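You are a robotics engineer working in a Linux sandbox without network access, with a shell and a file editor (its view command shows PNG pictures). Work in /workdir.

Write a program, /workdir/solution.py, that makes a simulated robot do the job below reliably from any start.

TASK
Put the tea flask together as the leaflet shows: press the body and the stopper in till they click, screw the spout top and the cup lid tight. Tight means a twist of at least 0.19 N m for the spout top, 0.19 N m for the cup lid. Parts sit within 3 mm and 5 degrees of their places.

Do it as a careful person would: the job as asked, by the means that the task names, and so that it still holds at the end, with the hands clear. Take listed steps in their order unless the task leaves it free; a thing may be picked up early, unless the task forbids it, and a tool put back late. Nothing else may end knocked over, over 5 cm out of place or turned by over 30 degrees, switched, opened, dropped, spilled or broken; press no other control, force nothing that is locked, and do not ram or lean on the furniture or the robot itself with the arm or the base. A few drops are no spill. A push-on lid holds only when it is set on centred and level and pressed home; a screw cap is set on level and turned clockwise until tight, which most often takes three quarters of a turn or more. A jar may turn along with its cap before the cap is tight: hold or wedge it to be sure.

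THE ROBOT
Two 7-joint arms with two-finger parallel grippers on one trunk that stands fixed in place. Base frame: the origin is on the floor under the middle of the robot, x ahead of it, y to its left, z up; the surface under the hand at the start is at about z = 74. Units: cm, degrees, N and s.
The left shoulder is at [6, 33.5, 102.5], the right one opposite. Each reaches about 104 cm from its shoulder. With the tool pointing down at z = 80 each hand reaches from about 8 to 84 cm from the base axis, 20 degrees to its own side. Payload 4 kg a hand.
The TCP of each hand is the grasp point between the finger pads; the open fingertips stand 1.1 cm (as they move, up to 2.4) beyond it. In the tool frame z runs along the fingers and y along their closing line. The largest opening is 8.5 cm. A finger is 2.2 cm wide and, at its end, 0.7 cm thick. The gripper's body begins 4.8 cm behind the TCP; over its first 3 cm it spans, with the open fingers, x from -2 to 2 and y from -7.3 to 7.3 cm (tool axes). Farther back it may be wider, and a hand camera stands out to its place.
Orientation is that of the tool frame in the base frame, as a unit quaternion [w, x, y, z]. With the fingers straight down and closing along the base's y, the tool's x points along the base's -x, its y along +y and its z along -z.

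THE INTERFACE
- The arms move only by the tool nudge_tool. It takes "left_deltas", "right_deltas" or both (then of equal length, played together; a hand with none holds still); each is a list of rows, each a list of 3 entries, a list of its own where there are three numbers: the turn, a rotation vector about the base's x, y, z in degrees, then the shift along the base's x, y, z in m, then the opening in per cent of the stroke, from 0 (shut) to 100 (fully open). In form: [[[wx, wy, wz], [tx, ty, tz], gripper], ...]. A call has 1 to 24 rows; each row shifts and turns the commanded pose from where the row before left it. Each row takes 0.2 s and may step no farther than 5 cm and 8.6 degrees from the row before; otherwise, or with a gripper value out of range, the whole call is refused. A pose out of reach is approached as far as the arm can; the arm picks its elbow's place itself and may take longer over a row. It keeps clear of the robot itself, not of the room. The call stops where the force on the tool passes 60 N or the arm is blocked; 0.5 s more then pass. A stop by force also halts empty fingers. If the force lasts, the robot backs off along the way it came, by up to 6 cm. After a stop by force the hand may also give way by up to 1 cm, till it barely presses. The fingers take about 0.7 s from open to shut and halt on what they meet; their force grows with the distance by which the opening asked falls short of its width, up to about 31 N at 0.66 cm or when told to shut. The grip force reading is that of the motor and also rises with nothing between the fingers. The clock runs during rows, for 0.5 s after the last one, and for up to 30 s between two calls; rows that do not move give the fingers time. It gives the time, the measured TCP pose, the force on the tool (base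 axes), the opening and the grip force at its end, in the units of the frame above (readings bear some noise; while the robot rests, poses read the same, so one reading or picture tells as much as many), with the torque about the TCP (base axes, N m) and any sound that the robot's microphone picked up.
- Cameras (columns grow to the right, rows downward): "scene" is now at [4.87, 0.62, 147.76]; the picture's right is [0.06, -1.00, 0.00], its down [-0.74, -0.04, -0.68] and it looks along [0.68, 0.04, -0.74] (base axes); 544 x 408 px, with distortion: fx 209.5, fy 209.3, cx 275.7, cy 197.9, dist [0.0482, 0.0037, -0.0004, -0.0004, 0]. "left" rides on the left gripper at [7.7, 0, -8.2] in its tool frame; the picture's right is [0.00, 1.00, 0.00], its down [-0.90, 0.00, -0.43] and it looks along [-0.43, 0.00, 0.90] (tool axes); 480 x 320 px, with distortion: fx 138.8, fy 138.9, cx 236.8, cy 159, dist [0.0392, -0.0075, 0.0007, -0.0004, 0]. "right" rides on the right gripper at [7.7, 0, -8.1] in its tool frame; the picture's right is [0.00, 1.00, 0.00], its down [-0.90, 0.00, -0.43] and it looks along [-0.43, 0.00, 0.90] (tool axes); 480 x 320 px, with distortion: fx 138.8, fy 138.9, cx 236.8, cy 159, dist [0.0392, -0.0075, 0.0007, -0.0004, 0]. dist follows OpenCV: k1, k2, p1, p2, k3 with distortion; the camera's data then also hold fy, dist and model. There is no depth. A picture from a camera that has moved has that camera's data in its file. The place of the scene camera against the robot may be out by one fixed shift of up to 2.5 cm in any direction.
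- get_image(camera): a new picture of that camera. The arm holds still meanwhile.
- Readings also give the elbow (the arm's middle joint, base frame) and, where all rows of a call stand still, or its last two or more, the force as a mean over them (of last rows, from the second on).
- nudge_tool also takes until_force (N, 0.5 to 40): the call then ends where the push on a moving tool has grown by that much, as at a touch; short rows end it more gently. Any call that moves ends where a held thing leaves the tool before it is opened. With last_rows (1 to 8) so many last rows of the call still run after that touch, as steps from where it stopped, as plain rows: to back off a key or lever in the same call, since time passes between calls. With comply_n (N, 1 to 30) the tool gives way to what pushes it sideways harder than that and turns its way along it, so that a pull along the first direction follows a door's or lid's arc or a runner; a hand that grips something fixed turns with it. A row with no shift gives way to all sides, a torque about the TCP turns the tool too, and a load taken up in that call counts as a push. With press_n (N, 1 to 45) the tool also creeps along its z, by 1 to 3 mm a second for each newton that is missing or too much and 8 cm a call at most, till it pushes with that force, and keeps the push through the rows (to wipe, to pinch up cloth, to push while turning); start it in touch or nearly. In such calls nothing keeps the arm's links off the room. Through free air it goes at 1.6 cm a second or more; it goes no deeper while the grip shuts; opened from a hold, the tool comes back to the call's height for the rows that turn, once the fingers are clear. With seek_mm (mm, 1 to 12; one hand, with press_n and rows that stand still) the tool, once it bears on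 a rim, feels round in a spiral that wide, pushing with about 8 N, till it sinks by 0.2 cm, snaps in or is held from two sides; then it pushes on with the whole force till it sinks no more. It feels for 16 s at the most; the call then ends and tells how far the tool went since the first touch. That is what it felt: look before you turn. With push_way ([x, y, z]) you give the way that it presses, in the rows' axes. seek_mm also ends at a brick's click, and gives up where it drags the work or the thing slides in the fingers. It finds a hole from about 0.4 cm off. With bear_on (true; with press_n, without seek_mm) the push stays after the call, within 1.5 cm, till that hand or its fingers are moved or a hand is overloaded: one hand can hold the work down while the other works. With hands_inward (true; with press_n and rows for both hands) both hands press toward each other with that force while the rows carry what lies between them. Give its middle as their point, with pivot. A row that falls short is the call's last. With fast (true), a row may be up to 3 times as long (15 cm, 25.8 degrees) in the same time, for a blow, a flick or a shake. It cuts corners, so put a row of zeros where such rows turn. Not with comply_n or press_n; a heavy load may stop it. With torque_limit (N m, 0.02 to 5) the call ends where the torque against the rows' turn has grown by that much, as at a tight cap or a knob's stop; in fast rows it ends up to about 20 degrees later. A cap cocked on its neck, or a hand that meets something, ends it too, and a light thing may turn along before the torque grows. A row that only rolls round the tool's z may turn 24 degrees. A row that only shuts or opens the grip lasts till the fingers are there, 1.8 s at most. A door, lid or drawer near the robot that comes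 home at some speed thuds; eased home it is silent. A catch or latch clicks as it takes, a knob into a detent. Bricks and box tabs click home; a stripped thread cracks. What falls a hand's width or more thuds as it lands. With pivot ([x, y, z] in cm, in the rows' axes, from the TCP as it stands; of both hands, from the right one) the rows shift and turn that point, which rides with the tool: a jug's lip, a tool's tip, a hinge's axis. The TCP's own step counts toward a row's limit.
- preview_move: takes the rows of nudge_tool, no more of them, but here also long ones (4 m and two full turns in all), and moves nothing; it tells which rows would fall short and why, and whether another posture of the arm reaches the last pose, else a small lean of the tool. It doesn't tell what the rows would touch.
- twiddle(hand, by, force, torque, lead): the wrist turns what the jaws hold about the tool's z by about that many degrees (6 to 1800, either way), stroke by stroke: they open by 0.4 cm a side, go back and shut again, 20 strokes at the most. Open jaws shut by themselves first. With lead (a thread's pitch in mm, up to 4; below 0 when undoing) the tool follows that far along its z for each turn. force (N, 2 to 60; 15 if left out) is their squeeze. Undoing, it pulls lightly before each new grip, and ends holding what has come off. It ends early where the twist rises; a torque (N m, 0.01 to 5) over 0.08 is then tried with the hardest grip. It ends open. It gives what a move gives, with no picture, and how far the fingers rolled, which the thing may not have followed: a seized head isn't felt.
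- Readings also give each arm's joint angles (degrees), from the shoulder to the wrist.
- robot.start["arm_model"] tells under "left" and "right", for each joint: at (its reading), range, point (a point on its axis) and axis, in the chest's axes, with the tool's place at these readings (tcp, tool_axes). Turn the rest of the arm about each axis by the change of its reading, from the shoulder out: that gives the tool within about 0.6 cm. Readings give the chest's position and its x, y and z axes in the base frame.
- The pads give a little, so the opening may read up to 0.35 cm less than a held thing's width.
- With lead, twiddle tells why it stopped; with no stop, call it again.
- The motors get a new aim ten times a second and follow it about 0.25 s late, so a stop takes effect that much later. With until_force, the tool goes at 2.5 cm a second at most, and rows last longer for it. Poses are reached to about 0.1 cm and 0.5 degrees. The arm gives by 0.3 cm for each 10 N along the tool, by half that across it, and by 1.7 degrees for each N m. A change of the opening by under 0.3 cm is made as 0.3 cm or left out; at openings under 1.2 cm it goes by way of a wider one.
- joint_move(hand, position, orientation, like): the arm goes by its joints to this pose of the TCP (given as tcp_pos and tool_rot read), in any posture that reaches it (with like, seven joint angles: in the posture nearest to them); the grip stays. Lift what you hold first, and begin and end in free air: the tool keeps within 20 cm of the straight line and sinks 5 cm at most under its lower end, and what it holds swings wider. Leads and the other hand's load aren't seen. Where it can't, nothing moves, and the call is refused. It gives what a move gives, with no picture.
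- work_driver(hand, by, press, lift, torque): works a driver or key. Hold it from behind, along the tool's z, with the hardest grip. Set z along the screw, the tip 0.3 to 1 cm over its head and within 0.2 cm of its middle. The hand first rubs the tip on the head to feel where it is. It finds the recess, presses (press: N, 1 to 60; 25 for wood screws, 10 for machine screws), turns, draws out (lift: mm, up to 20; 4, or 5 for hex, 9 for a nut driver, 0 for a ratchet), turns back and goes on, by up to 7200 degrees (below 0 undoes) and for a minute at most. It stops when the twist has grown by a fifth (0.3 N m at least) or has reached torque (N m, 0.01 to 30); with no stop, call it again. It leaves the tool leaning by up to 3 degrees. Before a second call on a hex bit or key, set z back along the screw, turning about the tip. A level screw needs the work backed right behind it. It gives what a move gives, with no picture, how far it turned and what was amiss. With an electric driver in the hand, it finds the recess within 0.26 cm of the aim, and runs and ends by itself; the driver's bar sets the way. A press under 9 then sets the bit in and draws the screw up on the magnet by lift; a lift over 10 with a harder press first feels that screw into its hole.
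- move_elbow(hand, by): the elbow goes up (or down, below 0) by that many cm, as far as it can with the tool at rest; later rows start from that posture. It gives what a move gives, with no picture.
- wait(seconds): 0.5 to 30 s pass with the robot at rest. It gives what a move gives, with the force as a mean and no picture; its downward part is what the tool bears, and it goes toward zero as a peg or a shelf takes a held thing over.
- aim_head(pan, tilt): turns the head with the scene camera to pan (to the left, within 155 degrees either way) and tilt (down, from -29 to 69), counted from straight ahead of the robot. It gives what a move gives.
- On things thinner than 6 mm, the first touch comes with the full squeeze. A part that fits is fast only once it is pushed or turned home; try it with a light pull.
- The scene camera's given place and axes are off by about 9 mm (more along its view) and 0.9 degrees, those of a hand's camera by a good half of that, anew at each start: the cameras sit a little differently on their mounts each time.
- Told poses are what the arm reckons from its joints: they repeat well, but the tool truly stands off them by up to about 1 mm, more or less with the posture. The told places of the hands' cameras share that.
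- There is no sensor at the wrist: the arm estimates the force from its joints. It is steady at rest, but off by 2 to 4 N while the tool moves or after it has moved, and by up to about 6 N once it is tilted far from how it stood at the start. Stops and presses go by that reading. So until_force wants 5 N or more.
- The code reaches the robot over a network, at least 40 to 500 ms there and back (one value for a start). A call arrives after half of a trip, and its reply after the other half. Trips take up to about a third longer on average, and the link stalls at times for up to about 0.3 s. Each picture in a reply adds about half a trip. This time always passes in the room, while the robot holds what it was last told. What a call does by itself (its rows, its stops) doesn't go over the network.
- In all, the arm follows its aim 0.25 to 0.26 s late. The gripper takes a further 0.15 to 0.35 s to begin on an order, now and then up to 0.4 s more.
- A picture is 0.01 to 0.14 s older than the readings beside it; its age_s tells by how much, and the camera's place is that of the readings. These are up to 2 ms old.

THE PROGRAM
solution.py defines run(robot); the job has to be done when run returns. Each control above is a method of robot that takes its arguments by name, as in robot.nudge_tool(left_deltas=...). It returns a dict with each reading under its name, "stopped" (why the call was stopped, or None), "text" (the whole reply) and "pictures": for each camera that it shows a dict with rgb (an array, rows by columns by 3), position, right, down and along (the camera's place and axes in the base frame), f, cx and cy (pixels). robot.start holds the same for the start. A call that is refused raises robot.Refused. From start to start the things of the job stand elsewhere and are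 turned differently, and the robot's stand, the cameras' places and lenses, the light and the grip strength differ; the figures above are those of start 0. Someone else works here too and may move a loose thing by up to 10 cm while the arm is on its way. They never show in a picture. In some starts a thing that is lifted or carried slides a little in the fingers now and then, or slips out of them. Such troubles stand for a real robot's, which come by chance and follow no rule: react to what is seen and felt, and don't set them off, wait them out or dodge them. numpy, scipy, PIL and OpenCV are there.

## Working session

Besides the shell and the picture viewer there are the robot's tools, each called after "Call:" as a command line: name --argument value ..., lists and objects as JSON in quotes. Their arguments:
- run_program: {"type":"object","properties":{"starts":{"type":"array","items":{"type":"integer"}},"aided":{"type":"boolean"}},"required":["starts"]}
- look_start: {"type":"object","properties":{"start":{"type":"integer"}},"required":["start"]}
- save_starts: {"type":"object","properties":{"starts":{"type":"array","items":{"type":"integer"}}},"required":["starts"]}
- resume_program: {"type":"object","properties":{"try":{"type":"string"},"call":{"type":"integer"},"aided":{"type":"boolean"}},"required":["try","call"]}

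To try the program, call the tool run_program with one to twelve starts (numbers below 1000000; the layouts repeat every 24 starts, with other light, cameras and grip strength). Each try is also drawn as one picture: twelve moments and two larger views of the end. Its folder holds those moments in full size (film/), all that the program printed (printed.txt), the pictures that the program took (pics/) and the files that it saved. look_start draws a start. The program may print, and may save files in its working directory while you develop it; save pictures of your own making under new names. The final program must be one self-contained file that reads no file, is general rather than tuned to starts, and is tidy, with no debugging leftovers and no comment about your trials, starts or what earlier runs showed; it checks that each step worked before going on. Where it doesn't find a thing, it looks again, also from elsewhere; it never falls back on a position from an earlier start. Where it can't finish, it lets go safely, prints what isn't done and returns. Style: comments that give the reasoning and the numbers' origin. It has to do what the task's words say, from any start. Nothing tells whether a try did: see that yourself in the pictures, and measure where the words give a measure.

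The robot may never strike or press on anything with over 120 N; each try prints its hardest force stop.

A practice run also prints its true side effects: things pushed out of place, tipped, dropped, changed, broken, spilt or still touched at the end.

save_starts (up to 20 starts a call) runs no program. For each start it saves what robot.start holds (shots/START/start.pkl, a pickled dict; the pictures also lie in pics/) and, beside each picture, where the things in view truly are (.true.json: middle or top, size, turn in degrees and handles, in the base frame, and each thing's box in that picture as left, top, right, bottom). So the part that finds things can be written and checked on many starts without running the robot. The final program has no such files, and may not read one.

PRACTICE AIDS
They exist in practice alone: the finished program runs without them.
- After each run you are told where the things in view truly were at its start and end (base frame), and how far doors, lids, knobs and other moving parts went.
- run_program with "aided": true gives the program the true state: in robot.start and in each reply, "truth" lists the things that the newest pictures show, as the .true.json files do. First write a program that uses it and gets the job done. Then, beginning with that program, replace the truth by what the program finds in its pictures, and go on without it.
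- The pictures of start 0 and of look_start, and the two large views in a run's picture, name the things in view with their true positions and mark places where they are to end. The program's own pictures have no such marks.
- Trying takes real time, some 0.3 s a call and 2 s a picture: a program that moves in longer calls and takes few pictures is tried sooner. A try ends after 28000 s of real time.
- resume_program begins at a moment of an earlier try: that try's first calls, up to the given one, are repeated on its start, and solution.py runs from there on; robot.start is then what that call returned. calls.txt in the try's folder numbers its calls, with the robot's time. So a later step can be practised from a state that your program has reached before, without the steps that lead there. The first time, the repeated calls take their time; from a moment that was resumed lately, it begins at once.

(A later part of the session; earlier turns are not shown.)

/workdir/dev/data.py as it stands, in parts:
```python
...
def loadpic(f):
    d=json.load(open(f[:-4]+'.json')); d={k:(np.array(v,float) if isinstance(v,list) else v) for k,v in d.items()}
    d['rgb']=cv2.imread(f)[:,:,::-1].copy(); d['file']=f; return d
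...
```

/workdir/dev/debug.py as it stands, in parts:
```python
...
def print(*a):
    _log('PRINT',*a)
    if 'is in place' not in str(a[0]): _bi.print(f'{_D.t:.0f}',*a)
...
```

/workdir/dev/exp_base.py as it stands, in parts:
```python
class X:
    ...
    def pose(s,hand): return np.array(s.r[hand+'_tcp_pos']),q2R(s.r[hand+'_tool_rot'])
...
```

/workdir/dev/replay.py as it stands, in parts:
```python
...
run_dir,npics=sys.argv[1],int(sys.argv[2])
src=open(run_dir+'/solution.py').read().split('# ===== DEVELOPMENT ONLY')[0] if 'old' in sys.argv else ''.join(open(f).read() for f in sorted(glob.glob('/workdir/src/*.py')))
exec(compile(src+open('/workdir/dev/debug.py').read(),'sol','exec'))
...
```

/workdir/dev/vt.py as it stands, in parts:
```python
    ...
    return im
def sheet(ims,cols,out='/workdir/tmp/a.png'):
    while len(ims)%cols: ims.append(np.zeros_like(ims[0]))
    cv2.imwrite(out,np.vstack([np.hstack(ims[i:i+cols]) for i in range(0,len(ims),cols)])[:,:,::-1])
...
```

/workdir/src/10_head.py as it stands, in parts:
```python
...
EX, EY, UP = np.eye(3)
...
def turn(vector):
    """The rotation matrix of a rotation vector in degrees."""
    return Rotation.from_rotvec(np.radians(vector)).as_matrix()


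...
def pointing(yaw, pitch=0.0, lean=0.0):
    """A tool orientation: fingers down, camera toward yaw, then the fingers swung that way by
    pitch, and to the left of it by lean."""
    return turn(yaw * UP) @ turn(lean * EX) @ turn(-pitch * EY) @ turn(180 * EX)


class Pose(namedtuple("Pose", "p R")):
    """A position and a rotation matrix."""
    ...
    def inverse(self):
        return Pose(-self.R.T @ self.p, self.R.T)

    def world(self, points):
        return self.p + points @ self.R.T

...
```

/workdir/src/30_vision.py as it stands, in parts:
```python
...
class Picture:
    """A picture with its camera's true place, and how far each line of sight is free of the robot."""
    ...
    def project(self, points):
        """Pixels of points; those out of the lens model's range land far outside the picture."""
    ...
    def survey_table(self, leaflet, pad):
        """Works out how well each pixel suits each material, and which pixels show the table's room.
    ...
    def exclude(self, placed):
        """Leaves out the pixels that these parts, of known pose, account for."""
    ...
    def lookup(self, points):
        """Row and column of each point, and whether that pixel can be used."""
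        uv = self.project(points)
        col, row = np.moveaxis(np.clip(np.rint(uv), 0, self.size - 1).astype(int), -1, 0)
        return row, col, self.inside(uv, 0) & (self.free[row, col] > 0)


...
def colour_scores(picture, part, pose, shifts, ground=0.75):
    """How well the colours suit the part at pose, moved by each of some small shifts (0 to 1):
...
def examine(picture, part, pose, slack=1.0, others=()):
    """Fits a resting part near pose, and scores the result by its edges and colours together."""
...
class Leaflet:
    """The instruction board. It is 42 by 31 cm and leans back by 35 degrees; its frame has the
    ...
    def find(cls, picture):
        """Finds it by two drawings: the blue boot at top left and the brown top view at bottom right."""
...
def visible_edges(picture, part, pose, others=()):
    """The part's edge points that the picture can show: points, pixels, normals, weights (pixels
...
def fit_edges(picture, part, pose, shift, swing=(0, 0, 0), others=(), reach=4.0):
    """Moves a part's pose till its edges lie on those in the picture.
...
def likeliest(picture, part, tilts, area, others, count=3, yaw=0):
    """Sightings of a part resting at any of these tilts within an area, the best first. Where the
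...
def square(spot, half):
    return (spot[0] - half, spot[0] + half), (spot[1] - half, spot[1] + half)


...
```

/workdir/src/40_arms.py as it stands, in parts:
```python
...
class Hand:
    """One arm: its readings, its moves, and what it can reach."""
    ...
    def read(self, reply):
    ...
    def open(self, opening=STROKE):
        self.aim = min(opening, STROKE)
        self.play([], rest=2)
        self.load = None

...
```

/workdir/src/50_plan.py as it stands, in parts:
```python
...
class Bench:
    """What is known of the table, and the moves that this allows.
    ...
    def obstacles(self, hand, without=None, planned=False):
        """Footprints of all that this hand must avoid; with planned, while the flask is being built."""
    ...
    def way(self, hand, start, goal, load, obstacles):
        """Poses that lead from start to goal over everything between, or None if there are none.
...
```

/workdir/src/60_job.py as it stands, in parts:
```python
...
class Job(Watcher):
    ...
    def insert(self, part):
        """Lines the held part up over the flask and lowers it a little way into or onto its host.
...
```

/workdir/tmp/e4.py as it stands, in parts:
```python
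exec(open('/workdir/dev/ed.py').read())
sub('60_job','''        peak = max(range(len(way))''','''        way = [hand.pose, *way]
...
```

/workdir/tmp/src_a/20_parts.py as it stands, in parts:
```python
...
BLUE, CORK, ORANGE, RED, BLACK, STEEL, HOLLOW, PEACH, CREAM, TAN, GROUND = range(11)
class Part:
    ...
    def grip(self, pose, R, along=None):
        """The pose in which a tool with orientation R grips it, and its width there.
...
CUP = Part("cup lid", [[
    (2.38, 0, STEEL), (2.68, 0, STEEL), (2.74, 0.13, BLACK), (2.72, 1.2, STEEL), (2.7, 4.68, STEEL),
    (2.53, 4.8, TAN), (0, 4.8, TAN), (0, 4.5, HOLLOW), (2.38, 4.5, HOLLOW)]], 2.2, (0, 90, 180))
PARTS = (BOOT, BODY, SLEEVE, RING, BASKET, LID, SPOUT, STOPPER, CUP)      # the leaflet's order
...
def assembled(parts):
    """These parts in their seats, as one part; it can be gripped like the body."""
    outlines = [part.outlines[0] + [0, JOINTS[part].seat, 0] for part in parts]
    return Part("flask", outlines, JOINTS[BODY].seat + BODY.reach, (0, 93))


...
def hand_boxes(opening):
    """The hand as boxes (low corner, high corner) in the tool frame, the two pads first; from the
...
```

View /workdir/runs/036_start3021/film.png

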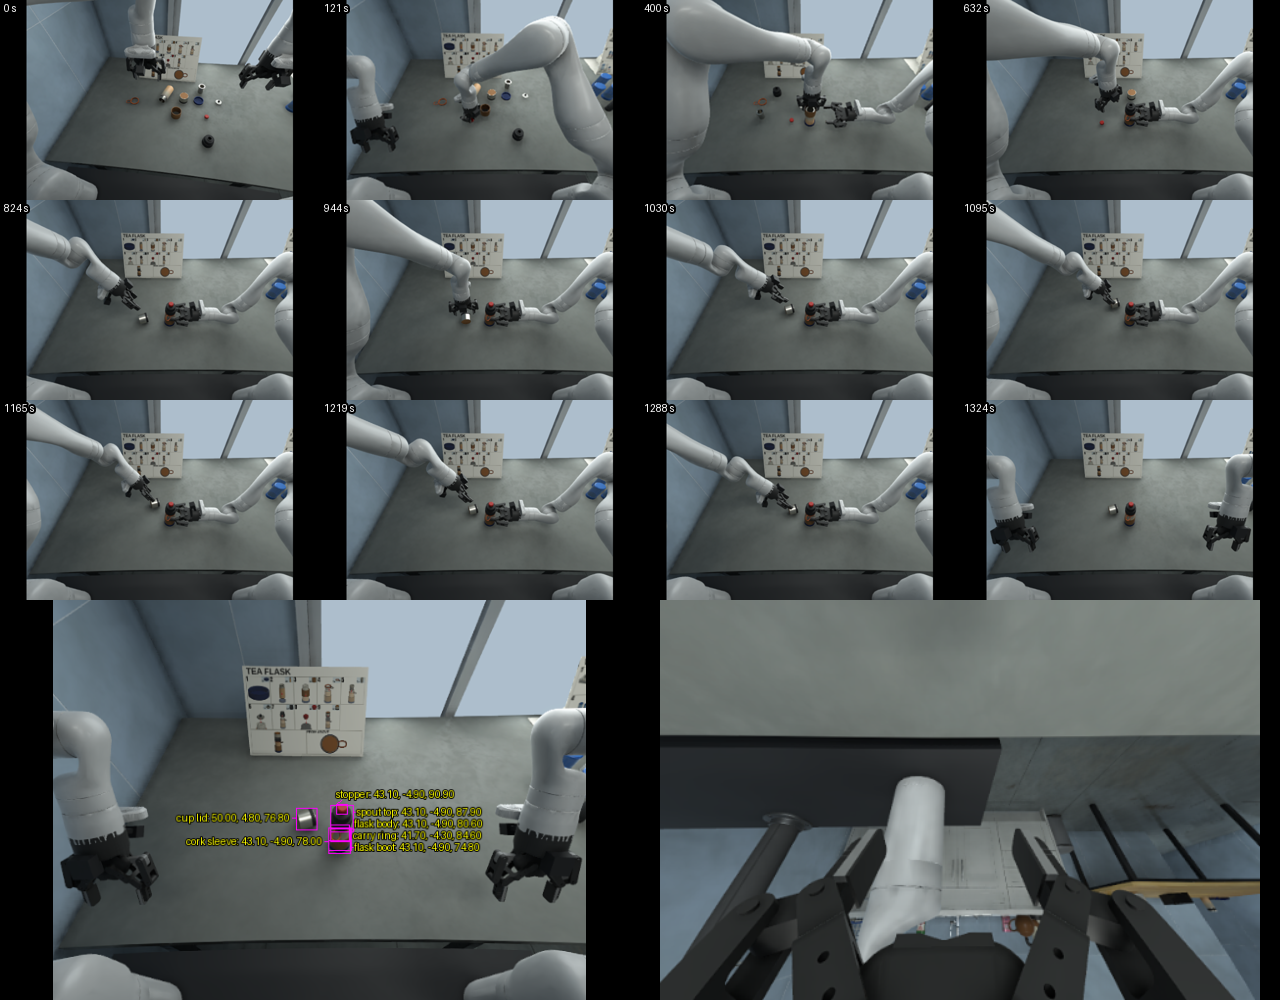

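```bash
cd /workdir; ls runs/036_start3021/pics | grep png | tr '\n' ' '; cat dev/debug.py; cat dev/data.py | head -40
```

```text
000_left.png 000_right.png 000_scene.png 008_scene.png 011_right.png 013_right.png 016_right.png 019_right.png 021_right.png 025_left.png 028_left.png 030_left.png 033_left.png 035_left.png 038_left.png 042_right.png 044_right.png 047_scene.png 048_right.png 062_right.png 066_scene.png 067_left.png 079_left.png 082_scene.png 083_left.png 096_left.png 100_scene.png 101_right.png 114_right.png 116_scene.png 117_right.png 129_right.png 131_scene.png 132_right.png 143_right.png 145_scene.png 146_right.png 157_right.png 166_scene.png 167_left.png 174_left.png 176_right.png 180_right.png 190_right.png 192_scene.png 193_left.png 199_left.png 201_right.png 204_right.png 212_right.png 213_right.png 219_scene.png 220_left.png 226_left.png 228_right.png 232_right.png 240_right.png 242_scene.png 243_left.png 249_left.png 251_right.png 253_right.png 263_right.png 265_scene.png 266_left.png 272_left.png 274_right.png 278_right.png 285_right.png 287_scene.png 288_left.png 294_left.png 296_right.png 298_right.png 310_right.png 313_scene.png 314_left.png 316_scene.png 318_left.png 320_left.png 322_scene.png 323_left.png 329_left.png 331_right.png 334_right.png 343_right.png 346_scene.png 347_left.png 353_left.png 362_left.png 363_scene.png 365_left.png 367_left.png 370_scene.png 371_left.png 373_scene.png 375_left.png 377_left.png 379_scene.png 380_left.png 391_left.png 394_scene.png 395_left.png 397_scene.png 399_left.png 401_left.png 404_scene.png 405_left.png 407_scene.png 410_left.png 412_left.png 414_scene.png 415_left.png 417_scene.png 419_left.png 421_left.png 423_scene.png 424_left.png 426_scene.png 428_left.png 430_left.png 432_scene.png 433_left.png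 444_left.png 447_scene.png 448_left.png 450_scene.png 452_left.png 454_left.png 456_scene.png 457_left.png 467_left.png 470_scene.png 471_left.png 473_scene.png 475_left.png 477_left.png 480_scene.png 481_left.png 483_scene.png 486_left.png 488_left.png 490_scene.png 491_left.png 493_scene.png 495_left.png 497_left.png 499_scene.png 500_left.png 502_scene.png 504_left.png 506_left.png 508_scene.png 509_left.png 519_left.png 522_scene.png 523_left.png 525_scene.png 527_left.png 529_left.png 531_scene.png 532_left.png 534_scene.png 536_left.png 538_left.png 540_scene.png 541_left.png 543_scene.png 545_left.png 547_left.png 550_scene.png 551_left.png 553_scene.png 556_left.png 558_left.png 560_scene.png 561_left.png 571_left.png 574_scene.png 575_left.png 577_scene.png 579_left.png 581_left.png 584_scene.png 585_left.png 587_scene.png 589_left.png 591_left.png 594_scene.png 595_left.png 597_scene.png 599_left.png 601_left.png 604_scene.png 605_left.png 607_scene.png 

# ===== DEVELOPMENT ONLY =====
import pickle as _pk, time as _tm, traceback as _tb, builtins as _bi
_NM={'flask boot':BOOT,'flask body':BODY,'cork sleeve':SLEEVE,'carry ring':RING,'tea basket':BASKET,'strainer lid':LID,'spout top':SPOUT,'stopper':STOPPER,'cup lid':CUP}
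class _D: t=0; T={}; lines=[]; n=0; calls=0; job=None; pics=[]
def _log(*a):
    _D.lines.append(f'{_D.t:6.1f} c{_D.calls} '+' '.join(str(np.round(x,2)) if isinstance(x,(np.ndarray,float)) else str(x) for x in a))
def print(*a):
    _log('PRINT',*a)
    if 'is in place' not in str(a[0]): _bi.print(f'{_D.t:.0f}',*a)
class _R:
    def __init__(s,r): s.r=r; s.start=r.start; s.Refused=r.Refused
    def __getattr__(s,name):
        def f(**kw):
            rep=getattr(s.r,name)(**kw); _D.calls+=1; _D.t=rep.get('t',_D.t)
            for t in rep.get('truth',[]):
                if t['name'] in _NM: _D.T[_NM[t['name']]]=t
            if name!='get_image':
                h=kw.get('hand') or ('left' if 'left_deltas' in kw else 'right')
                extra=[l for l in rep['text'].split('\n') if l!=rep['stopped'] and not l.startswith(('t:','left_','right_','chest','head','left joints allow','right joints allow','hardest','stops so','stopped'))]
                opt={k:v for k,v in kw.items() if k in('until_force','press_n','seek_mm','by')}
                _log('   .',name[:5],h[0],len(kw.get(h+'_deltas',[])),opt or '',rep[h+'_tcp_pos'],'F',rep[h+'_force'],'w',rep[h+'_grip_width'],'q',[round(q) for q in rep[h+'_joint angles']],rep['stopped'] or '',extra or '')
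            return rep
        return f
def _true(part):
    t=_D.T.get(part)
    if t is None: return None
    c=np.array(t['centre'],float)
    return c-1.55*heading(t['yaw']) if part is RING else c
def _err(part,pose):
    p=part if part in PARTS else BOOT; c=_true(p)
    return '' if c is None else f"err{np.round(pose.world(p.middle)-c,2)} tilt{_D.T[p]['tilt']}"
def _wrap(cls,name,before=None,after=None):
    f=getattr(cls,name)
    def g(s,*a,**k):
        if before: before(s,*a,**k)
        r=f(s,*a,**k)
        if after: after(s,r,*a,**k)
        return r
    setattr(cls,name,g)
def _key(p): return p.name if p in PARTS else len(p.outlines)
def _took(s,pic,cam):
    _D.n+=1; _D.pic=pic; _log('  pic',_D.n,cam,'call',_D.calls)
    _D.pics.append(dict(n=_D.n,call=_D.calls,cam=cam,error=s.mounts[cam].error.copy(),boxes=[(tuple(f),b) for f,b in pic.robot_boxes],poses={_key(p):tuple(q) for p,q in s.bench.poses.items()},
        load=[(_key(h.load.part),tuple(h.pose@h.load.pose)) for h in (s.left,s.right) if h.load],fits=[],truth={p.name:t for p,t in _D.T.items()},leaflet=s.bench.leaflet and tuple(s.bench.leaflet.pose)))
_wrap(Watcher,'take',after=_took)
_wrap(Watcher,'locate',after=lambda s,r,pic,part:_log('    locate',part.name,'none' if r is None else f'{r.score:.2f} D{np.linalg.norm(r.fit.pose.p-pic.pose.p):.0f} '+_err(part,r.fit.pose)))
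_wrap(Watcher,'record',before=lambda s,part,pose,d:_log('  record',part.name,pose.p,round(pose.tilt),d,_err(part,pose)))
_wrap(Watcher,'lose',before=lambda s,part,spot:_log('  LOSE',part.name,spot,_true(part)))
for _n in ('calibrate','survey'): _wrap(Watcher,_n,after=lambda s,r,*a:_log('CAL',{k:(len(m.notes),m.error.round(2).tolist()) for k,m in s.mounts.items()}))
_wrap(Watcher,'glance',after=lambda s,r,*a,**k:s.suspects and _log('  SUSPECTS',k,[p.name for p in s.suspects]))
_wrap(Watcher,'suspect',before=lambda s,part:_log('  SUSPECT',part.name,s.bench.poses[part].p,_true(part)))
_wrap(Job,'put_aside',before=lambda s,h:_log('ASIDE',h.load.part.name,h.pose.p))
_wrap(Watcher,'search_near',before=lambda s,part,spot:_log('SEARCH',part.name,spot,_true(part)))
_wrap(Job,'pick',before=lambda s,part,g:_log('PICK',part.name,g.hand.side,g.tool.p,np.round(g.hand.angles(g.tool)),round(g.cost,1)))
_wrap(Job,'set_down',before=lambda s,h,tool,pose:_log('SET',pose.p,round(pose.tilt),np.round(h.angles(tool))))
_wrap(Job,'mount',before=lambda s,part:_log('MOUNT',part.name,s.perched and s.perched.p))
_wrap(Job,'sight_flask',after=lambda s,r,part:_log('  flask',s.bench.poses[s.bench.flask].p,_err(s.bench.flask,s.bench.poses[s.bench.flask])))
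_wrap(Job,'sight_load',after=lambda s,r:_log('  load',r,s.left.load.pose.p,'pitch',s.left.angles(s.holding_at(HOME))[1],'at',s.load_pose().p,_err(s.left.load.part,s.load_pose())))
_wrap(Job,'find_on_flask',after=lambda s,r,part:_log('  onflask',r and (r.p-s.on_axis(JOINTS[part].seat).p),r and float(r.tilt),_D.T.get(part,{}).get('foot_top_z'),_D.T.get(part,{}).get('tilt')))
_fe=fit_edges
def fit_edges(picture,part,pose,shift,*a,**k):
    r=_fe(picture,part,pose,shift,*a,**k)
    import sys
    who=sys._getframe(1).f_code.co_name
    if who not in('examine','note') and _D.pics:
        _D.pics[-1]['fits'].append((who,_key(part),tuple(pose),tuple(r.pose),r.match,r.share,tuple(picture.pose)))
        _log('      fit',who,part.name,r.pose.p-pose.p,'tilt',float(r.pose.tilt),'m',float(r.match),'s',float(r.share))
    return r
_lk=likeness
def likeness(picture,part,fit,ground=0.75):
    r=_lk(picture,part,fit,ground)
    import sys
    who=sys._getframe(1).f_code.co_name
    if who!='examine': _log('      like',who,part.name,float(r))
    return r
_run=run
def run(robot):
    _D.lines=[]; _D.T={}; _D.n=0; _D.calls=0; _D.pics=[]; _D.t=0; t0=_tm.process_time()
    try: _run(_R(robot))
    except Exception: _bi.print(_tb.format_exc()[-900:])
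    _bi.print('cpu',round(_tm.process_time()-t0),'pics',_D.n,'calls',_D.calls)
    open('log.txt','w').write('\n'.join(_D.lines)+'\n'); _pk.dump(_D.pics,open('pics.pkl','wb'))
import json,glob,numpy as np,cv2
def loadpic(f):
    d=json.load(open(f[:-4]+'.json')); d={k:(np.array(v,float) if isinstance(v,list) else v) for k,v in d.items()}
    d['rgb']=cv2.imread(f)[:,:,::-1].copy(); d['file']=f; return d
def loadrun(run):
    log=json.load(open(run+'/log.json')); fs=sorted(glob.glob(run+'/pics/*.png'))[3:]
    assert len(fs)==len(log),(len(fs),len(log))
    for l,f in zip(log,fs): l['file']=f; l['T']={t['name']:t for t in l['truth']}
    return log
```

```bash
cd /workdir; cat > dev/sheet.py <<'E'
"""sheet.py run cols scale n1 n2 ... -> tmp/a.png"""
import sys,glob,cv2,numpy as np
run,cols,sc=sys.argv[1],int(sys.argv[2]),float(sys.argv[3])
ims=[]
for n in sys.argv[4:]:
    f=glob.glob(f'{run}/pics/{int(n):03d}_*.png')[0]; im=cv2.imread(f)
    im=cv2.resize(im,(int(480*sc),int(320*sc)),interpolation=cv2.INTER_AREA if sc<1 else cv2.INTER_CUBIC)
    cv2.putText(im,f.split('/')[-1][:-4],(3,14),0,0.5,(0,255,255),1); ims.append(im)
while len(ims)%cols: ims.append(ims[0]*0)
cv2.imwrite('tmp/a.png',np.vstack([np.hstack(ims[i:i+cols]) for i in range(0,len(ims),cols)]))
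E
python3 dev/sheet.py runs/036_start3021 3 1 347 353 362 365 367 371 375 377 380 391 395 399
```

```text
(no output)
```

View /workdir/tmp/a.png

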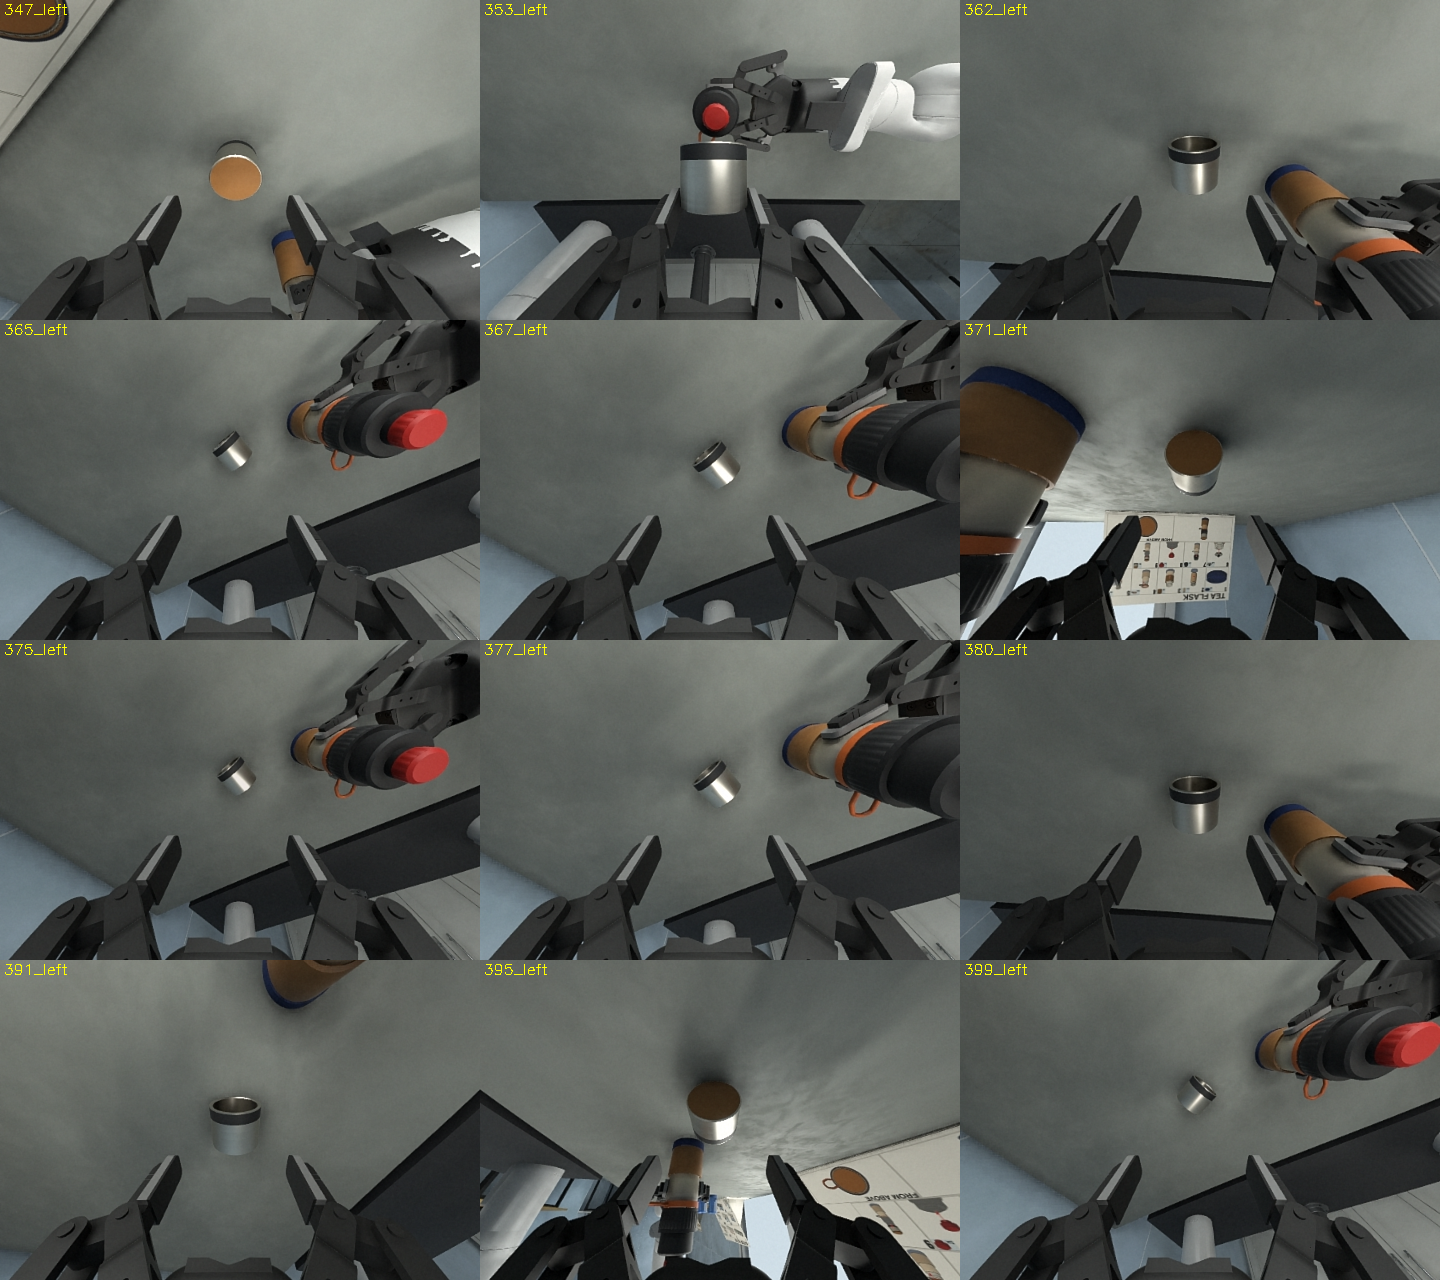

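```bash
cd /workdir; cat > dev/cupcheck.py <<'E'
import sys,glob,numpy as np
sys.path.insert(0,'/workdir/dev')
from data import loadpic
exec(''.join(open(f).read() for f in sorted(glob.glob('/workdir/src/*.py'))))
CAM=Pose(np.array([7.7,0,-8.15]),np.column_stack([[0,1,0],[-.9028,0,-.43],[-.43,0,.9028]]))
run='runs/036_start3021'
scene=Picture('scene',loadpic(run+'/pics/008_scene.png'),[]); scene.survey_table(None,1.0); L=Leaflet.find(scene)
def pic(n):
    shot=loadpic(glob.glob(f'{run}/pics/{n:03d}_*.png')[0]); t=Picture('left',shot,[]).told@CAM.inverse()
    p=Picture('left',shot,[(t,hand_boxes(8.5)[:-4])]); p.survey_table(L,0.3); return p,t
for a,b in ((367,371),(377,380),(401,405),(412,415),(421,424),(454,457),(477,481),(601,605)):
    p,t=pic(a); ax=t.world(np.array([0,0,12.4]))
    s=likeliest(p,CUP,[90],square(ax,6),[])[0]
    p,t=pic(b); p.exclude([])
    e=examine(p,CUP,s.fit.pose)
    print(a,b,round(s.score,2),s.fit.pose.world(CUP.middle).round(1),'->',round(e.score,2),'match',round(e.fit.match,2),'share',round(e.fit.share,2),'col',colour_scores(p,CUP,e.fit.pose,np.zeros((1,3)),0).round(2),colour_scores(p,CUP,e.fit.pose,np.zeros((1,3))).round(2))
    top=e.fit.pose.world(np.array([[x,y,4.8] for x in(-1.5,0,1.5) for y in(-1.5,0,1.5)]))
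    r,c,u=p.lookup(top); print('   top rgb',p.rgb[r,c].mean(0).round(),'TAN',p.fitness[TAN,r,c].mean().round(2),'CORK',p.fitness[CORK,r,c].mean().round(2))
E
python3 dev/cupcheck.py
```

```text
367 371 0.66 [45.7  9.2 76.7] -> 0.12 match 0.29 share 1.0 col [0.07] [0.05]
   top rgb [59. 41. 23.] TAN 0.0 CORK 1.0
377 380 0.66 [45.7  9.2 76.7] -> 0.68 match 0.58 share 1.0 col [0.79] [0.79]
   top rgb [107. 109. 102.] TAN 0.0 CORK 0.0
401 405 0.64 [43.7 10.8 76.7] -> 0.21 match 0.35 share 1.0 col [0.14] [0.13]
   top rgb [53. 39. 24.] TAN 0.0 CORK 0.97
412 415 0.63 [43.7 10.9 76.7] -> 0.19 match 0.35 share 1.0 col [0.12] [0.1]
   top rgb [44. 32. 19.] TAN 0.0 CORK 0.98
421 424 0.64 [43.7 10.8 76.7] -> 0.17 match 0.3 share 1.0 col [0.11] [0.09]
   top rgb [49. 36. 22.] TAN 0.0 CORK 1.0
454 457 0.67 [43.8  9.3 76.7] -> 0.67 match 0.56 share 1.0 col [0.79] [0.79]
   top rgb [133. 135. 127.] TAN 0.0 CORK 0.0
477 481 0.64 [49.9  7.6 76.7] -> 0.23 match 0.4 share 1.0 col [0.14] [0.13]
   top rgb [55. 41. 25.] TAN 0.0 CORK 0.97
601 605 0.65 [50.1  5.6 76.7] -> 0.17 match 0.33 share 1.0 col [0.09] [0.08]
   top rgb [46. 34. 20.] TAN 0.0 CORK 0.96
```

```bash
cd /workdir; cat >> dev/cupcheck.py <<'E'
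ims=[]
for a,b in ((367,371),(401,405),(412,415),(477,481),(601,605),(377,380)):
    p,t=pic(a); s=likeliest(p,CUP,[90],square(t.world(np.array([0,0,12.4])),6),[])[0]
    p,t=pic(b); p.exclude([]); e=examine(p,CUP,s.fit.pose)
    c=p.project(e.fit.pose.world(CUP.middle)).astype(int); x0,y0=c-50
    im=cv2.resize(p.rgb[y0:y0+100,x0:x0+100,::-1].astype(np.uint8),None,fx=4,fy=4,interpolation=cv2.INTER_CUBIC)
    for pose,col in ((s.fit.pose,(255,0,0)),(e.fit.pose,(0,255,0))):
        for u in visible_edges(p,CUP,pose)[1]: cv2.circle(im,tuple(((u-[x0,y0]+0.5)*4).astype(int).tolist()),1,col,-1)
    ims.append(im)
cv2.imwrite('tmp/a.png',np.vstack([np.hstack(ims[:3]),np.hstack(ims[3:])]))
E
python3 dev/cupcheck.py >/dev/null
```

```text
(no output)
```

View /workdir/tmp/a.png

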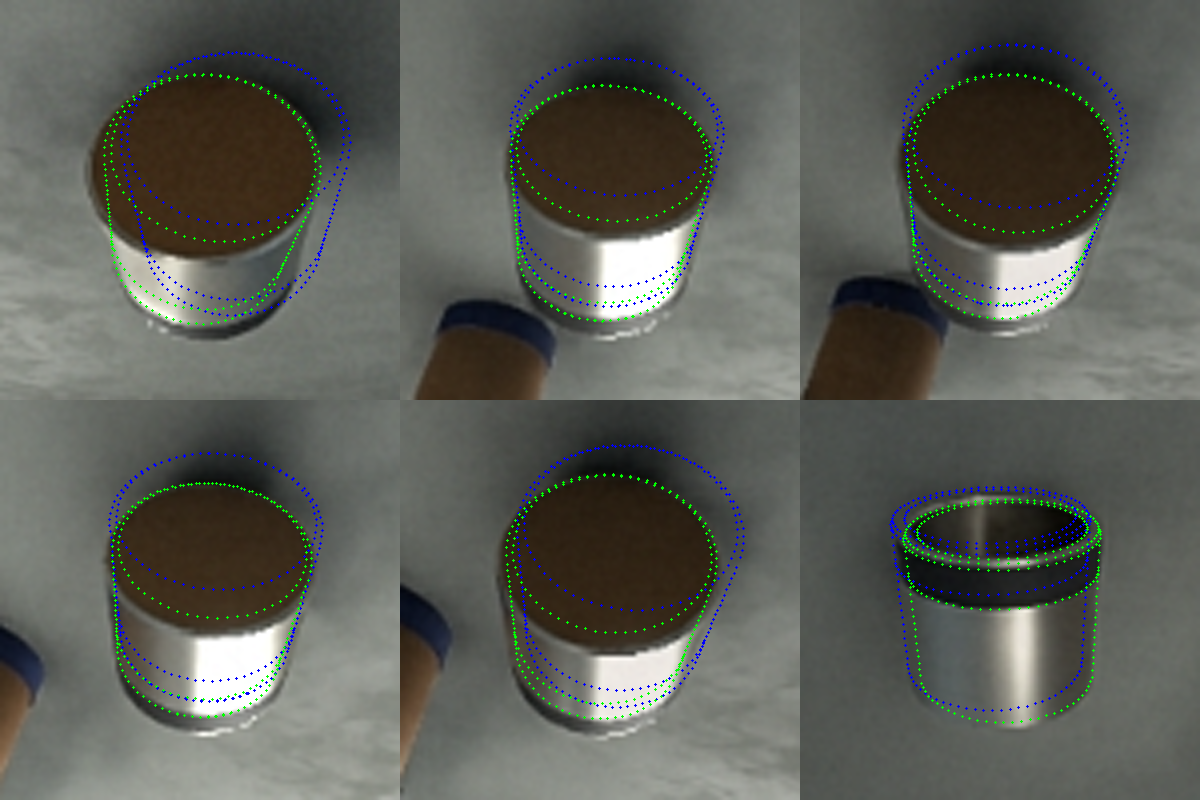

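```bash
cd /workdir; python3 dev/replay.py runs/036_start3021 16 2>&1 | grep CAL
```

```text
   0.0 c16 CAL {'left': (0, [0.0, 0.0, 0.0, 0.0, 0.0, 0.0]), 'right': (13, [0.22, 0.21, 0.07, -0.42, 0.98, 0.17]), 'scene': (0, [0.0, 0.0, 0.0, 0.0, 0.0, 0.0])}
   0.0 c27 CAL {'left': (13, [0.33, -0.53, 0.39, 0.04, -0.24, 0.09]), 'right': (13, [0.22, 0.21, 0.07, -0.42, 0.98, 0.17]), 'scene': (0, [0.0, 0.0, 0.0, 0.0, 0.0, 0.0])}
   0.0 c34 CAL {'left': (14, [0.33, -0.53, 0.38, 0.03, -0.24, 0.09]), 'right': (21, [0.28, 0.21, 0.06, -0.41, 0.86, 0.03]), 'scene': (8, [0.22, -0.23, -0.64, 0.02, 0.21, 0.8])}
```

```bash
cd /workdir; sed -i 's|p=Picture(.left.,shot,\[(t,hand_boxes(8.5)\[:-4\])\]); p.survey|p=Picture("left",shot,[(t,hand_boxes(8.5)[:-4])]); m=Mount(1,1); m.error=np.array([0.33,-0.53,0.38,0.03,-0.24,0.09]); m.correct(p); p.survey|' dev/cupcheck.py; python3 dev/cupcheck.py; grep -n "TAN" src/*.py
```

```text
367 371 0.69 [46.   8.8 76.7] -> 0.23 match 0.52 share 1.0 col [0.12] [0.1]
   top rgb [59. 41. 23.] TAN 0.0 CORK 0.97
377 380 0.69 [46.   8.8 76.7] -> 0.7 match 0.62 share 1.0 col [0.79] [0.79]
   top rgb [103. 105.  99.] TAN 0.0 CORK 0.0
401 405 0.65 [44.  10.3 76.7] -> 0.28 match 0.53 share 1.0 col [0.17] [0.15]
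   top rgb [55. 41. 25.] TAN 0.0 CORK 0.96
412 415 0.65 [44.  10.4 76.7] -> 0.26 match 0.47 share 1.0 col [0.16] [0.15]
   top rgb [45. 33. 20.] TAN 0.0 CORK 1.0
421 424 0.65 [44.  10.3 76.7] -> 0.23 match 0.49 share 1.0 col [0.14] [0.11]
   top rgb [49. 36. 22.] TAN 0.0 CORK 1.0
454 457 0.69 [44.1  8.8 76.7] -> 0.68 match 0.6 share 1.0 col [0.78] [0.78]
   top rgb [129. 131. 124.] TAN 0.0 CORK 0.0
477 481 0.65 [50.3  7.2 76.7] -> 0.29 match 0.54 share 1.0 col [0.17] [0.16]
   top rgb [56. 41. 25.] TAN 0.0 CORK 0.97
601 605 0.67 [50.1  5.  76.7] -> 0.25 match 0.46 share 1.0 col [0.15] [0.14]
   top rgb [47. 34. 20.] TAN 0.0 CORK 1.0
src/20_parts.py:5:BLUE, CORK, ORANGE, RED, BLACK, STEEL, HOLLOW, PEACH, CREAM, TAN, GROUND = range(11)
src/20_parts.py:160:    (2.53, 4.8, TAN), (0, 4.8, TAN), (0, 4.5, HOLLOW), (2.38, 4.5, HOLLOW)]], 2.2, (0, 90, 180))
src/30_vision.py:141:               TAN: coloured(37, 6, 0.15) * ramp(light, -0.6, -0.3),
```

View /workdir/tmp/a.png

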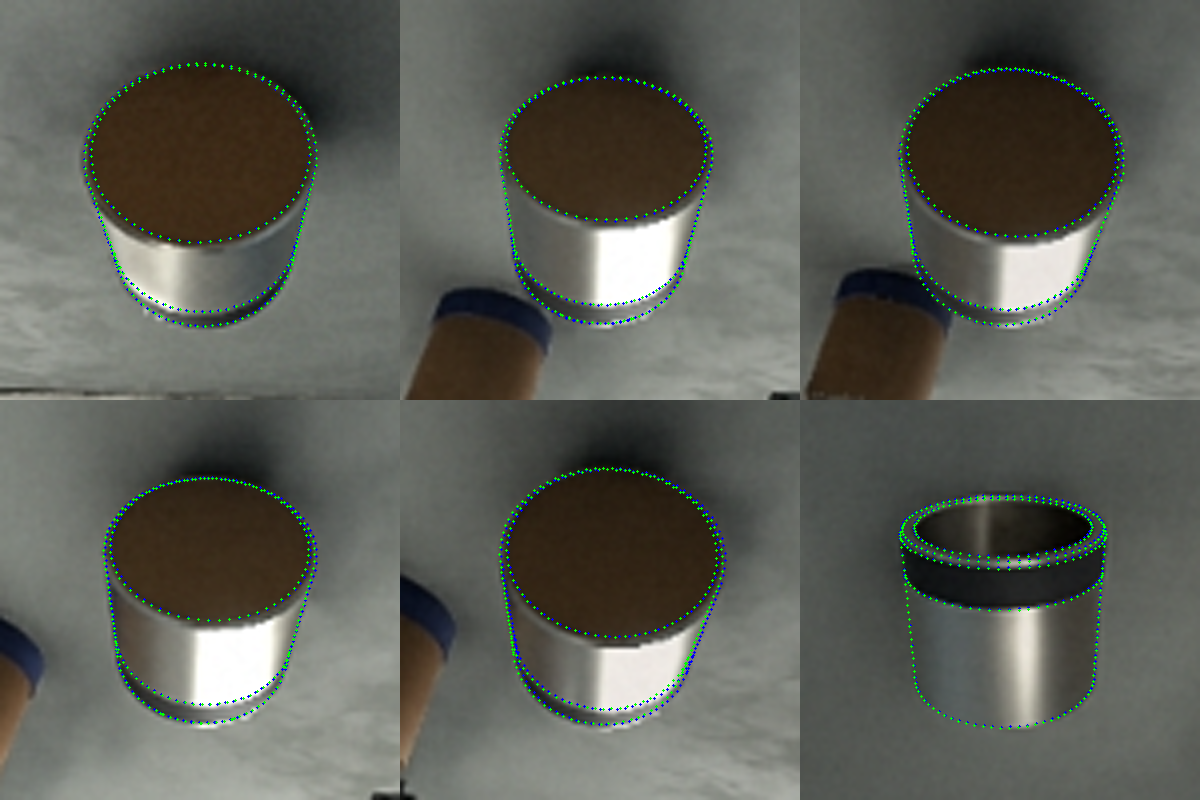

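```bash
cd /workdir; cat > dev/cup2.py <<'E'
exec(open('dev/cupcheck.py').read().split('for a,b in')[0])
p,t=pic(347); s=likeliest(p,CUP,[0],square(t.p,6),[])[0]; print('cup at',s.fit.pose.p,'tool',t.p)
p,t=pic(353); print('tool',t.p, t.R.round(2))
p.robot_boxes=[(t,hand_boxes(5.3)[:-4])]
tool,w=CUP.grip(Pose(np.zeros(3),np.eye(3)),pointing(0)); nominal=t@(tool.inverse())
print('nominal underside',nominal.p)
res=[]
for a in range(-90,91,10):
    for dx in np.arange(-3,3.1,.5):
        for dz in np.arange(-2.5,1.1,.5):
            R=turn(a*EY); mid=nominal.world(CUP.middle)+[dx,0,dz]
            f=fit_edges(p,CUP,Pose(mid-R@CUP.middle,R),(0.3,0.1,0.3),(0,5,0),reach=4.)
            res.append((f.match*f.share,f.match,(f.pose.world(CUP.middle)-nominal.world(CUP.middle)).round(2),round(f.pose.tilt),a,f.pose.world(CUP.hull)[:,2].min()))
res.sort(key=lambda r:-r[0])
for r in res[:5]: print(r)
E
python3 dev/cup2.py; grep -n "" runs/036_start3021/calls.txt | sed -n 308,325p; python3 dev/sheet.py runs/036_start3021 3 1 343 346 347 353 363 362; grep -l "has turned" runs/*/printed.txt
```

```text
cup at [61.79082046 -6.74633568 74.00000121] tool [61.84356108 -6.71132546 83.22994533]
tool [37.28128245 -4.64207698 97.36819127] [[ 1.  0. -0.]
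 [ 0. -1. -0.]
 [-0.  0. -1.]]
nominal underside [37.10422707 -4.86793373 21.19590869]
(np.float64(0.44141895159603883), np.float64(0.44141895159603883), array([ 0.24,  0.01, -2.48]), 88, -90, np.float64(18.289526945475142))
(np.float64(0.44094536723299277), np.float64(0.44094536723299277), array([ 0.44,  0.01, -0.46]), 88, -90, np.float64(20.327206317654323))
(np.float64(0.4392659093476327), np.float64(0.4392659093476327), array([ 0.42,  0.01, -0.96]), 88, -90, np.float64(19.827766724524515))
(np.float64(0.4387194825098229), np.float64(0.4387194825098229), array([ 0.38,  0.01, -1.96]), 88, -90, np.float64(18.81850045109302))
(np.float64(0.4370193718058306), np.float64(0.4370193718058306), array([ 0.4 ,  0.01, -1.46]), 88, -90, np.float64(19.321243398720036))
308:308 681.9 s nudge_tool
309:309 682.0 s get_image
310:310 682.4 s get_image
311:311 684.4 s nudge_tool
312:312 687.6 s nudge_tool
313:313 689.5 s nudge_tool
314:314 690.9 s nudge_tool
315:315 694.9 s nudge_tool
316:316 695.0 s get_image
317:317 697.7 s nudge_tool
318:318 698.7 s nudge_tool
319:319 713.2 s nudge_tool
320:320 714.5 s nudge_tool
321:321 715.9 s nudge_tool
322:322 717.3 s nudge_tool
323:323 718.7 s nudge_tool
324:324 718.8 s get_image
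325:325 719.3 s get_image
runs/036_start3021/printed.txt
```

View /workdir/tmp/a.png

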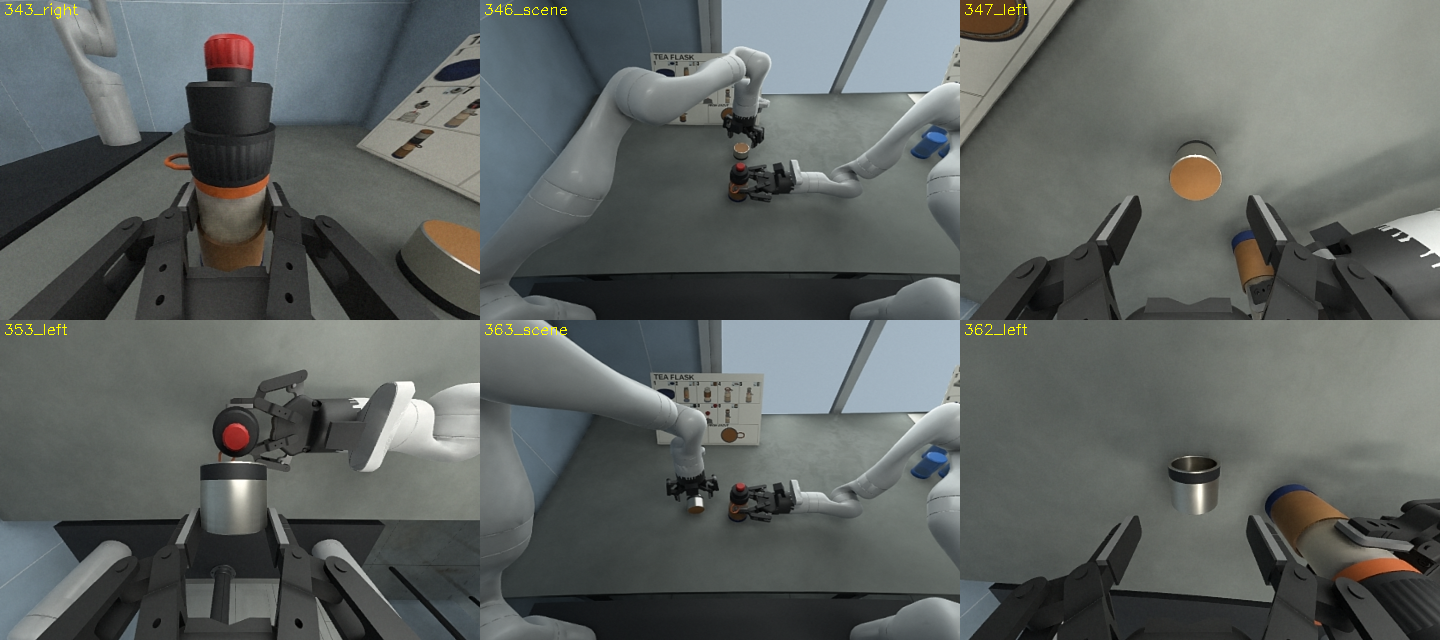

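```bash
cd /workdir; sed -i 's|tool,w=CUP.grip(Pose(np.zeros(3),np.eye(3)),pointing(0)); nominal=t@(tool.inverse())|P0=Pose(np.array([0,0,TABLE]),np.eye(3)); tool,w=CUP.grip(P0,pointing(0)); nominal=t@(tool.inverse()@P0); LOAD=Load(CUP,tool.inverse()@P0,w)|; s|range(-90,91,10)|range(-90,1,10)|' dev/cup2.py; cat >> dev/cup2.py <<'E'
import pickle
class R0: start=pickle.load(open(sorted(glob.glob('shots/*/start.pkl'))[0],'rb'))
left,right=Hand(R0,'left'),Hand(R0,'right'); b=Bench(left,right); b.flask=assembled(PARTS[:-1]); b.poses[b.flask]=Pose(np.array([43.1,-4.9,74]),np.eye(3)); b.station='holding'
p0,t0=pic(347); st=Pose(np.array([61.8,-6.7,tool.p[2]+2]),t0.R)
for q in b.way(left,st,t,LOAD,b.obstacles(left)): print(q.p.round(1),(q@LOAD.pose).p[2].round(2))
print('flask top',74+b.flask.height)
E
python3 dev/cup2.py; sed -n 311,316p runs/036_start3021/calls.txt
```

```text
cup at [61.79082046 -6.74633568 74.00000121] tool [61.84356108 -6.71132546 83.22994533]
tool [37.28128245 -4.64207698 97.36819127] [[ 1.  0. -0.]
 [ 0. -1. -0.]
 [-0.  0. -1.]]
nominal underside [37.2714626  -4.65460345 93.14352158]
(np.float64(0.7330510489091864), np.float64(0.8054679459667357), array([ 1.8 ,  0.01, -0.62]), 62, -70, np.float64(91.43601339121024))
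(np.float64(0.7328640371567402), np.float64(0.8052624596335005), array([ 1.79,  0.01, -0.61]), 62, -70, np.float64(91.43489387509005))
(np.float64(0.7325438804270142), np.float64(0.8049106751515556), array([ 1.77,  0.02, -0.62]), 62, -60, np.float64(91.42109293579716))
(np.float64(0.731947152268002), np.float64(0.8042549972076315), array([ 1.79,  0.01, -0.62]), 62, -70, np.float64(91.43271882803171))
(np.float64(0.7316394790910242), np.float64(0.8039169295079016), array([ 1.8 ,  0.01, -0.61]), 62, -70, np.float64(91.44231690096305))
[61.8 -6.7 80.2] 76.0
[61.8 -6.7 80.2] 76.0
[58.7 -6.4 84.4] 80.21
[55.7 -6.2 90.3] 86.1
[52.6 -5.9 97.7] 93.5
[49.5 -5.7 97.7] 93.5
[46.5 -5.4 97.7] 93.51
[43.4 -5.2 97.7] 93.51
[40.3 -4.9 97.7] 93.51
[37.3 -4.6 97.7] 93.51
[37.3 -4.6 97.7] 93.51
[37.3 -4.6 97.4] 93.14
flask top 91.9
311 684.4 s nudge_tool
312 687.6 s nudge_tool
313 689.5 s nudge_tool
314 690.9 s nudge_tool
315 694.9 s nudge_tool
316 695.0 s get_image
```

```bash
cd /workdir; rm -rf tmp/src_b; cp -r src tmp/src_b; cp solution.py tmp/solution_b.py; cat dev/ed.py; ls dev; head -30 dev/exp10.py; for f in dev/exp*.py; do echo "== $f: $(head -2 $f | tr '\n' ' ' | cut -c1-200)"; done
```

```text
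def sub(f,*pairs):
    f='/workdir/src/'+f+'.py' if '/' not in f else f
    s=open(f).read()
    for a,b in zip(pairs[::2],pairs[1::2]):
        assert s.count(a)==1,(f,s.count(a),a[:70])
        s=s.replace(a,b)
    open(f,'w').write(s)
def between(f,a,b,new):
    f='/workdir/src/'+f+'.py' if '/' not in f else f
    s=open(f).read(); assert s.count(a)==1,(f,s.count(a),a)
    i=s.index(a); j=s.index(b,i+1) if b else len(s)
    open(f,'w').write(s[:i]+new+s[j:])
brief.py
build.sh
cam.py
cup2.py
cupcheck.py
data.py
debug.py
ed.py
exp10.py
exp3.py
exp4.py
exp5.py
exp6.py
exp7.py
exp8.py
exp9.py
exp_base.py
kin.py
lp.py
mc.py
mc.sh
mcv.py
mont.py
replay.py
sheet.py
st.py
vt.py

# fault injection: a part is believed elsewhere, and a load is set down on its true place
_sd=Job.set_down; _ts=Job.take_station; _X={}
def _set_down(s,hand,tool,pose):
    _X['n']=_X.get('n',0)+1
    if _X['n']==1:
        B=s.bench; k=int(abs(s.robot.start['left_tcp_pos'][0])*100)+int(s.robot.start['pictures']['scene']['f']*10); rng=np.random.default_rng(k)
        V=[p for p in (CUP,BASKET,SPOUT,SLEEVE) if p in B.poses and hand.strain(tool.shifted(B.poses[p].p-pose.p))<1]
        v=V[rng.integers(len(V))]; true=B.poses[v]
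        fake=min((q for q in B.free_spots(v,true.p,True) if flat(q-true.p)>8),key=lambda q:flat(q-true.p))
        d=true.p-pose.p+rng.uniform(0,2.5)*heading(rng.uniform(0,360)); d[2]=0; tool,pose=tool.shifted(d),pose.shifted(d)
        high=rng.random()<0.7
        if high: s.travel(hand,tool.shifted(8.5*UP))
        B.poses[v]=Pose(fake,true.R); print('INJECT',hand.load.part.name,'onto',v.name,true.p.round(1),'believed',fake,'high',high,'off',round(flat(pose.p-true.p),1))
    _sd(s,hand,tool,pose)
def _take(s,hold): raise GiveUp('test over')
Job.set_down=_set_down; Job.take_station=_take
_run2=run
def run(robot): _X.clear(); _run2(robot)
== dev/exp10.py:  # fault injection: a part is believed elsewhere, and a load is set down on its true place 
== dev/exp3.py: GR={'flask boot':(6.2,0.3),'cork sleeve':(5.9,3.3),'carry ring':(5.4,0.15),'tea basket':(4.2,4.9),'strainer lid':(1.2,1.1),'spout top':(5.5,1.2),'stopper':(2.4,1.0),'cup lid':(5.5,2.2),'flask body':(5
== dev/exp4.py: GR={'flask boot':(6.2,0.3),'cork sleeve':(5.9,3.3),'carry ring':(5.4,0.15),'tea basket':(4.2,4.9),'strainer lid':(1.2,1.1),'spout top':(5.5,1.2),'stopper':(2.4,1.0),'cup lid':(5.5,2.2),'flask body':(5
== dev/exp5.py: GR={'flask boot':(6.2,0.3),'cork sleeve':(5.9,3.3),'carry ring':(5.4,0.15),'tea basket':(4.2,4.9),'strainer lid':(1.2,1.1),'spout top':(5.5,1.2),'stopper':(2.4,1.0),'cup lid':(5.5,2.2),'flask body':(5
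== dev/exp6.py: import json GR={'flask boot':(6.2,0.3),'cork sleeve':(5.9,2.8),'carry ring':(5.4,0.15),'tea basket':(4.2,5.25),'strainer lid':(1.2,1.1),'spout top':(5.5,1.2),'stopper':(2.4,1.0),'cup lid':(5.5,2.2),'f
== dev/exp7.py: def run(robot):     x=X(robot); x.short=lambda h,t='': (print('  !',t,x.r['t'],x.r['stopped']) if x.r['stopped'] else None) 
== dev/exp8.py: import json GR={'flask boot':(6.2,0.3),'cork sleeve':(5.9,3.3),'carry ring':(5.4,0.15),'tea basket':(4.2,5.25),'strainer lid':(1.2,1.1),'spout top':(5.5,1.2),'stopper':(2.4,0.9),'cup lid':(5.5,2.2),'f
== dev/exp9.py:  def run(robot): 
== dev/exp_base.py: class X:     def __init__(s,robot): 
```

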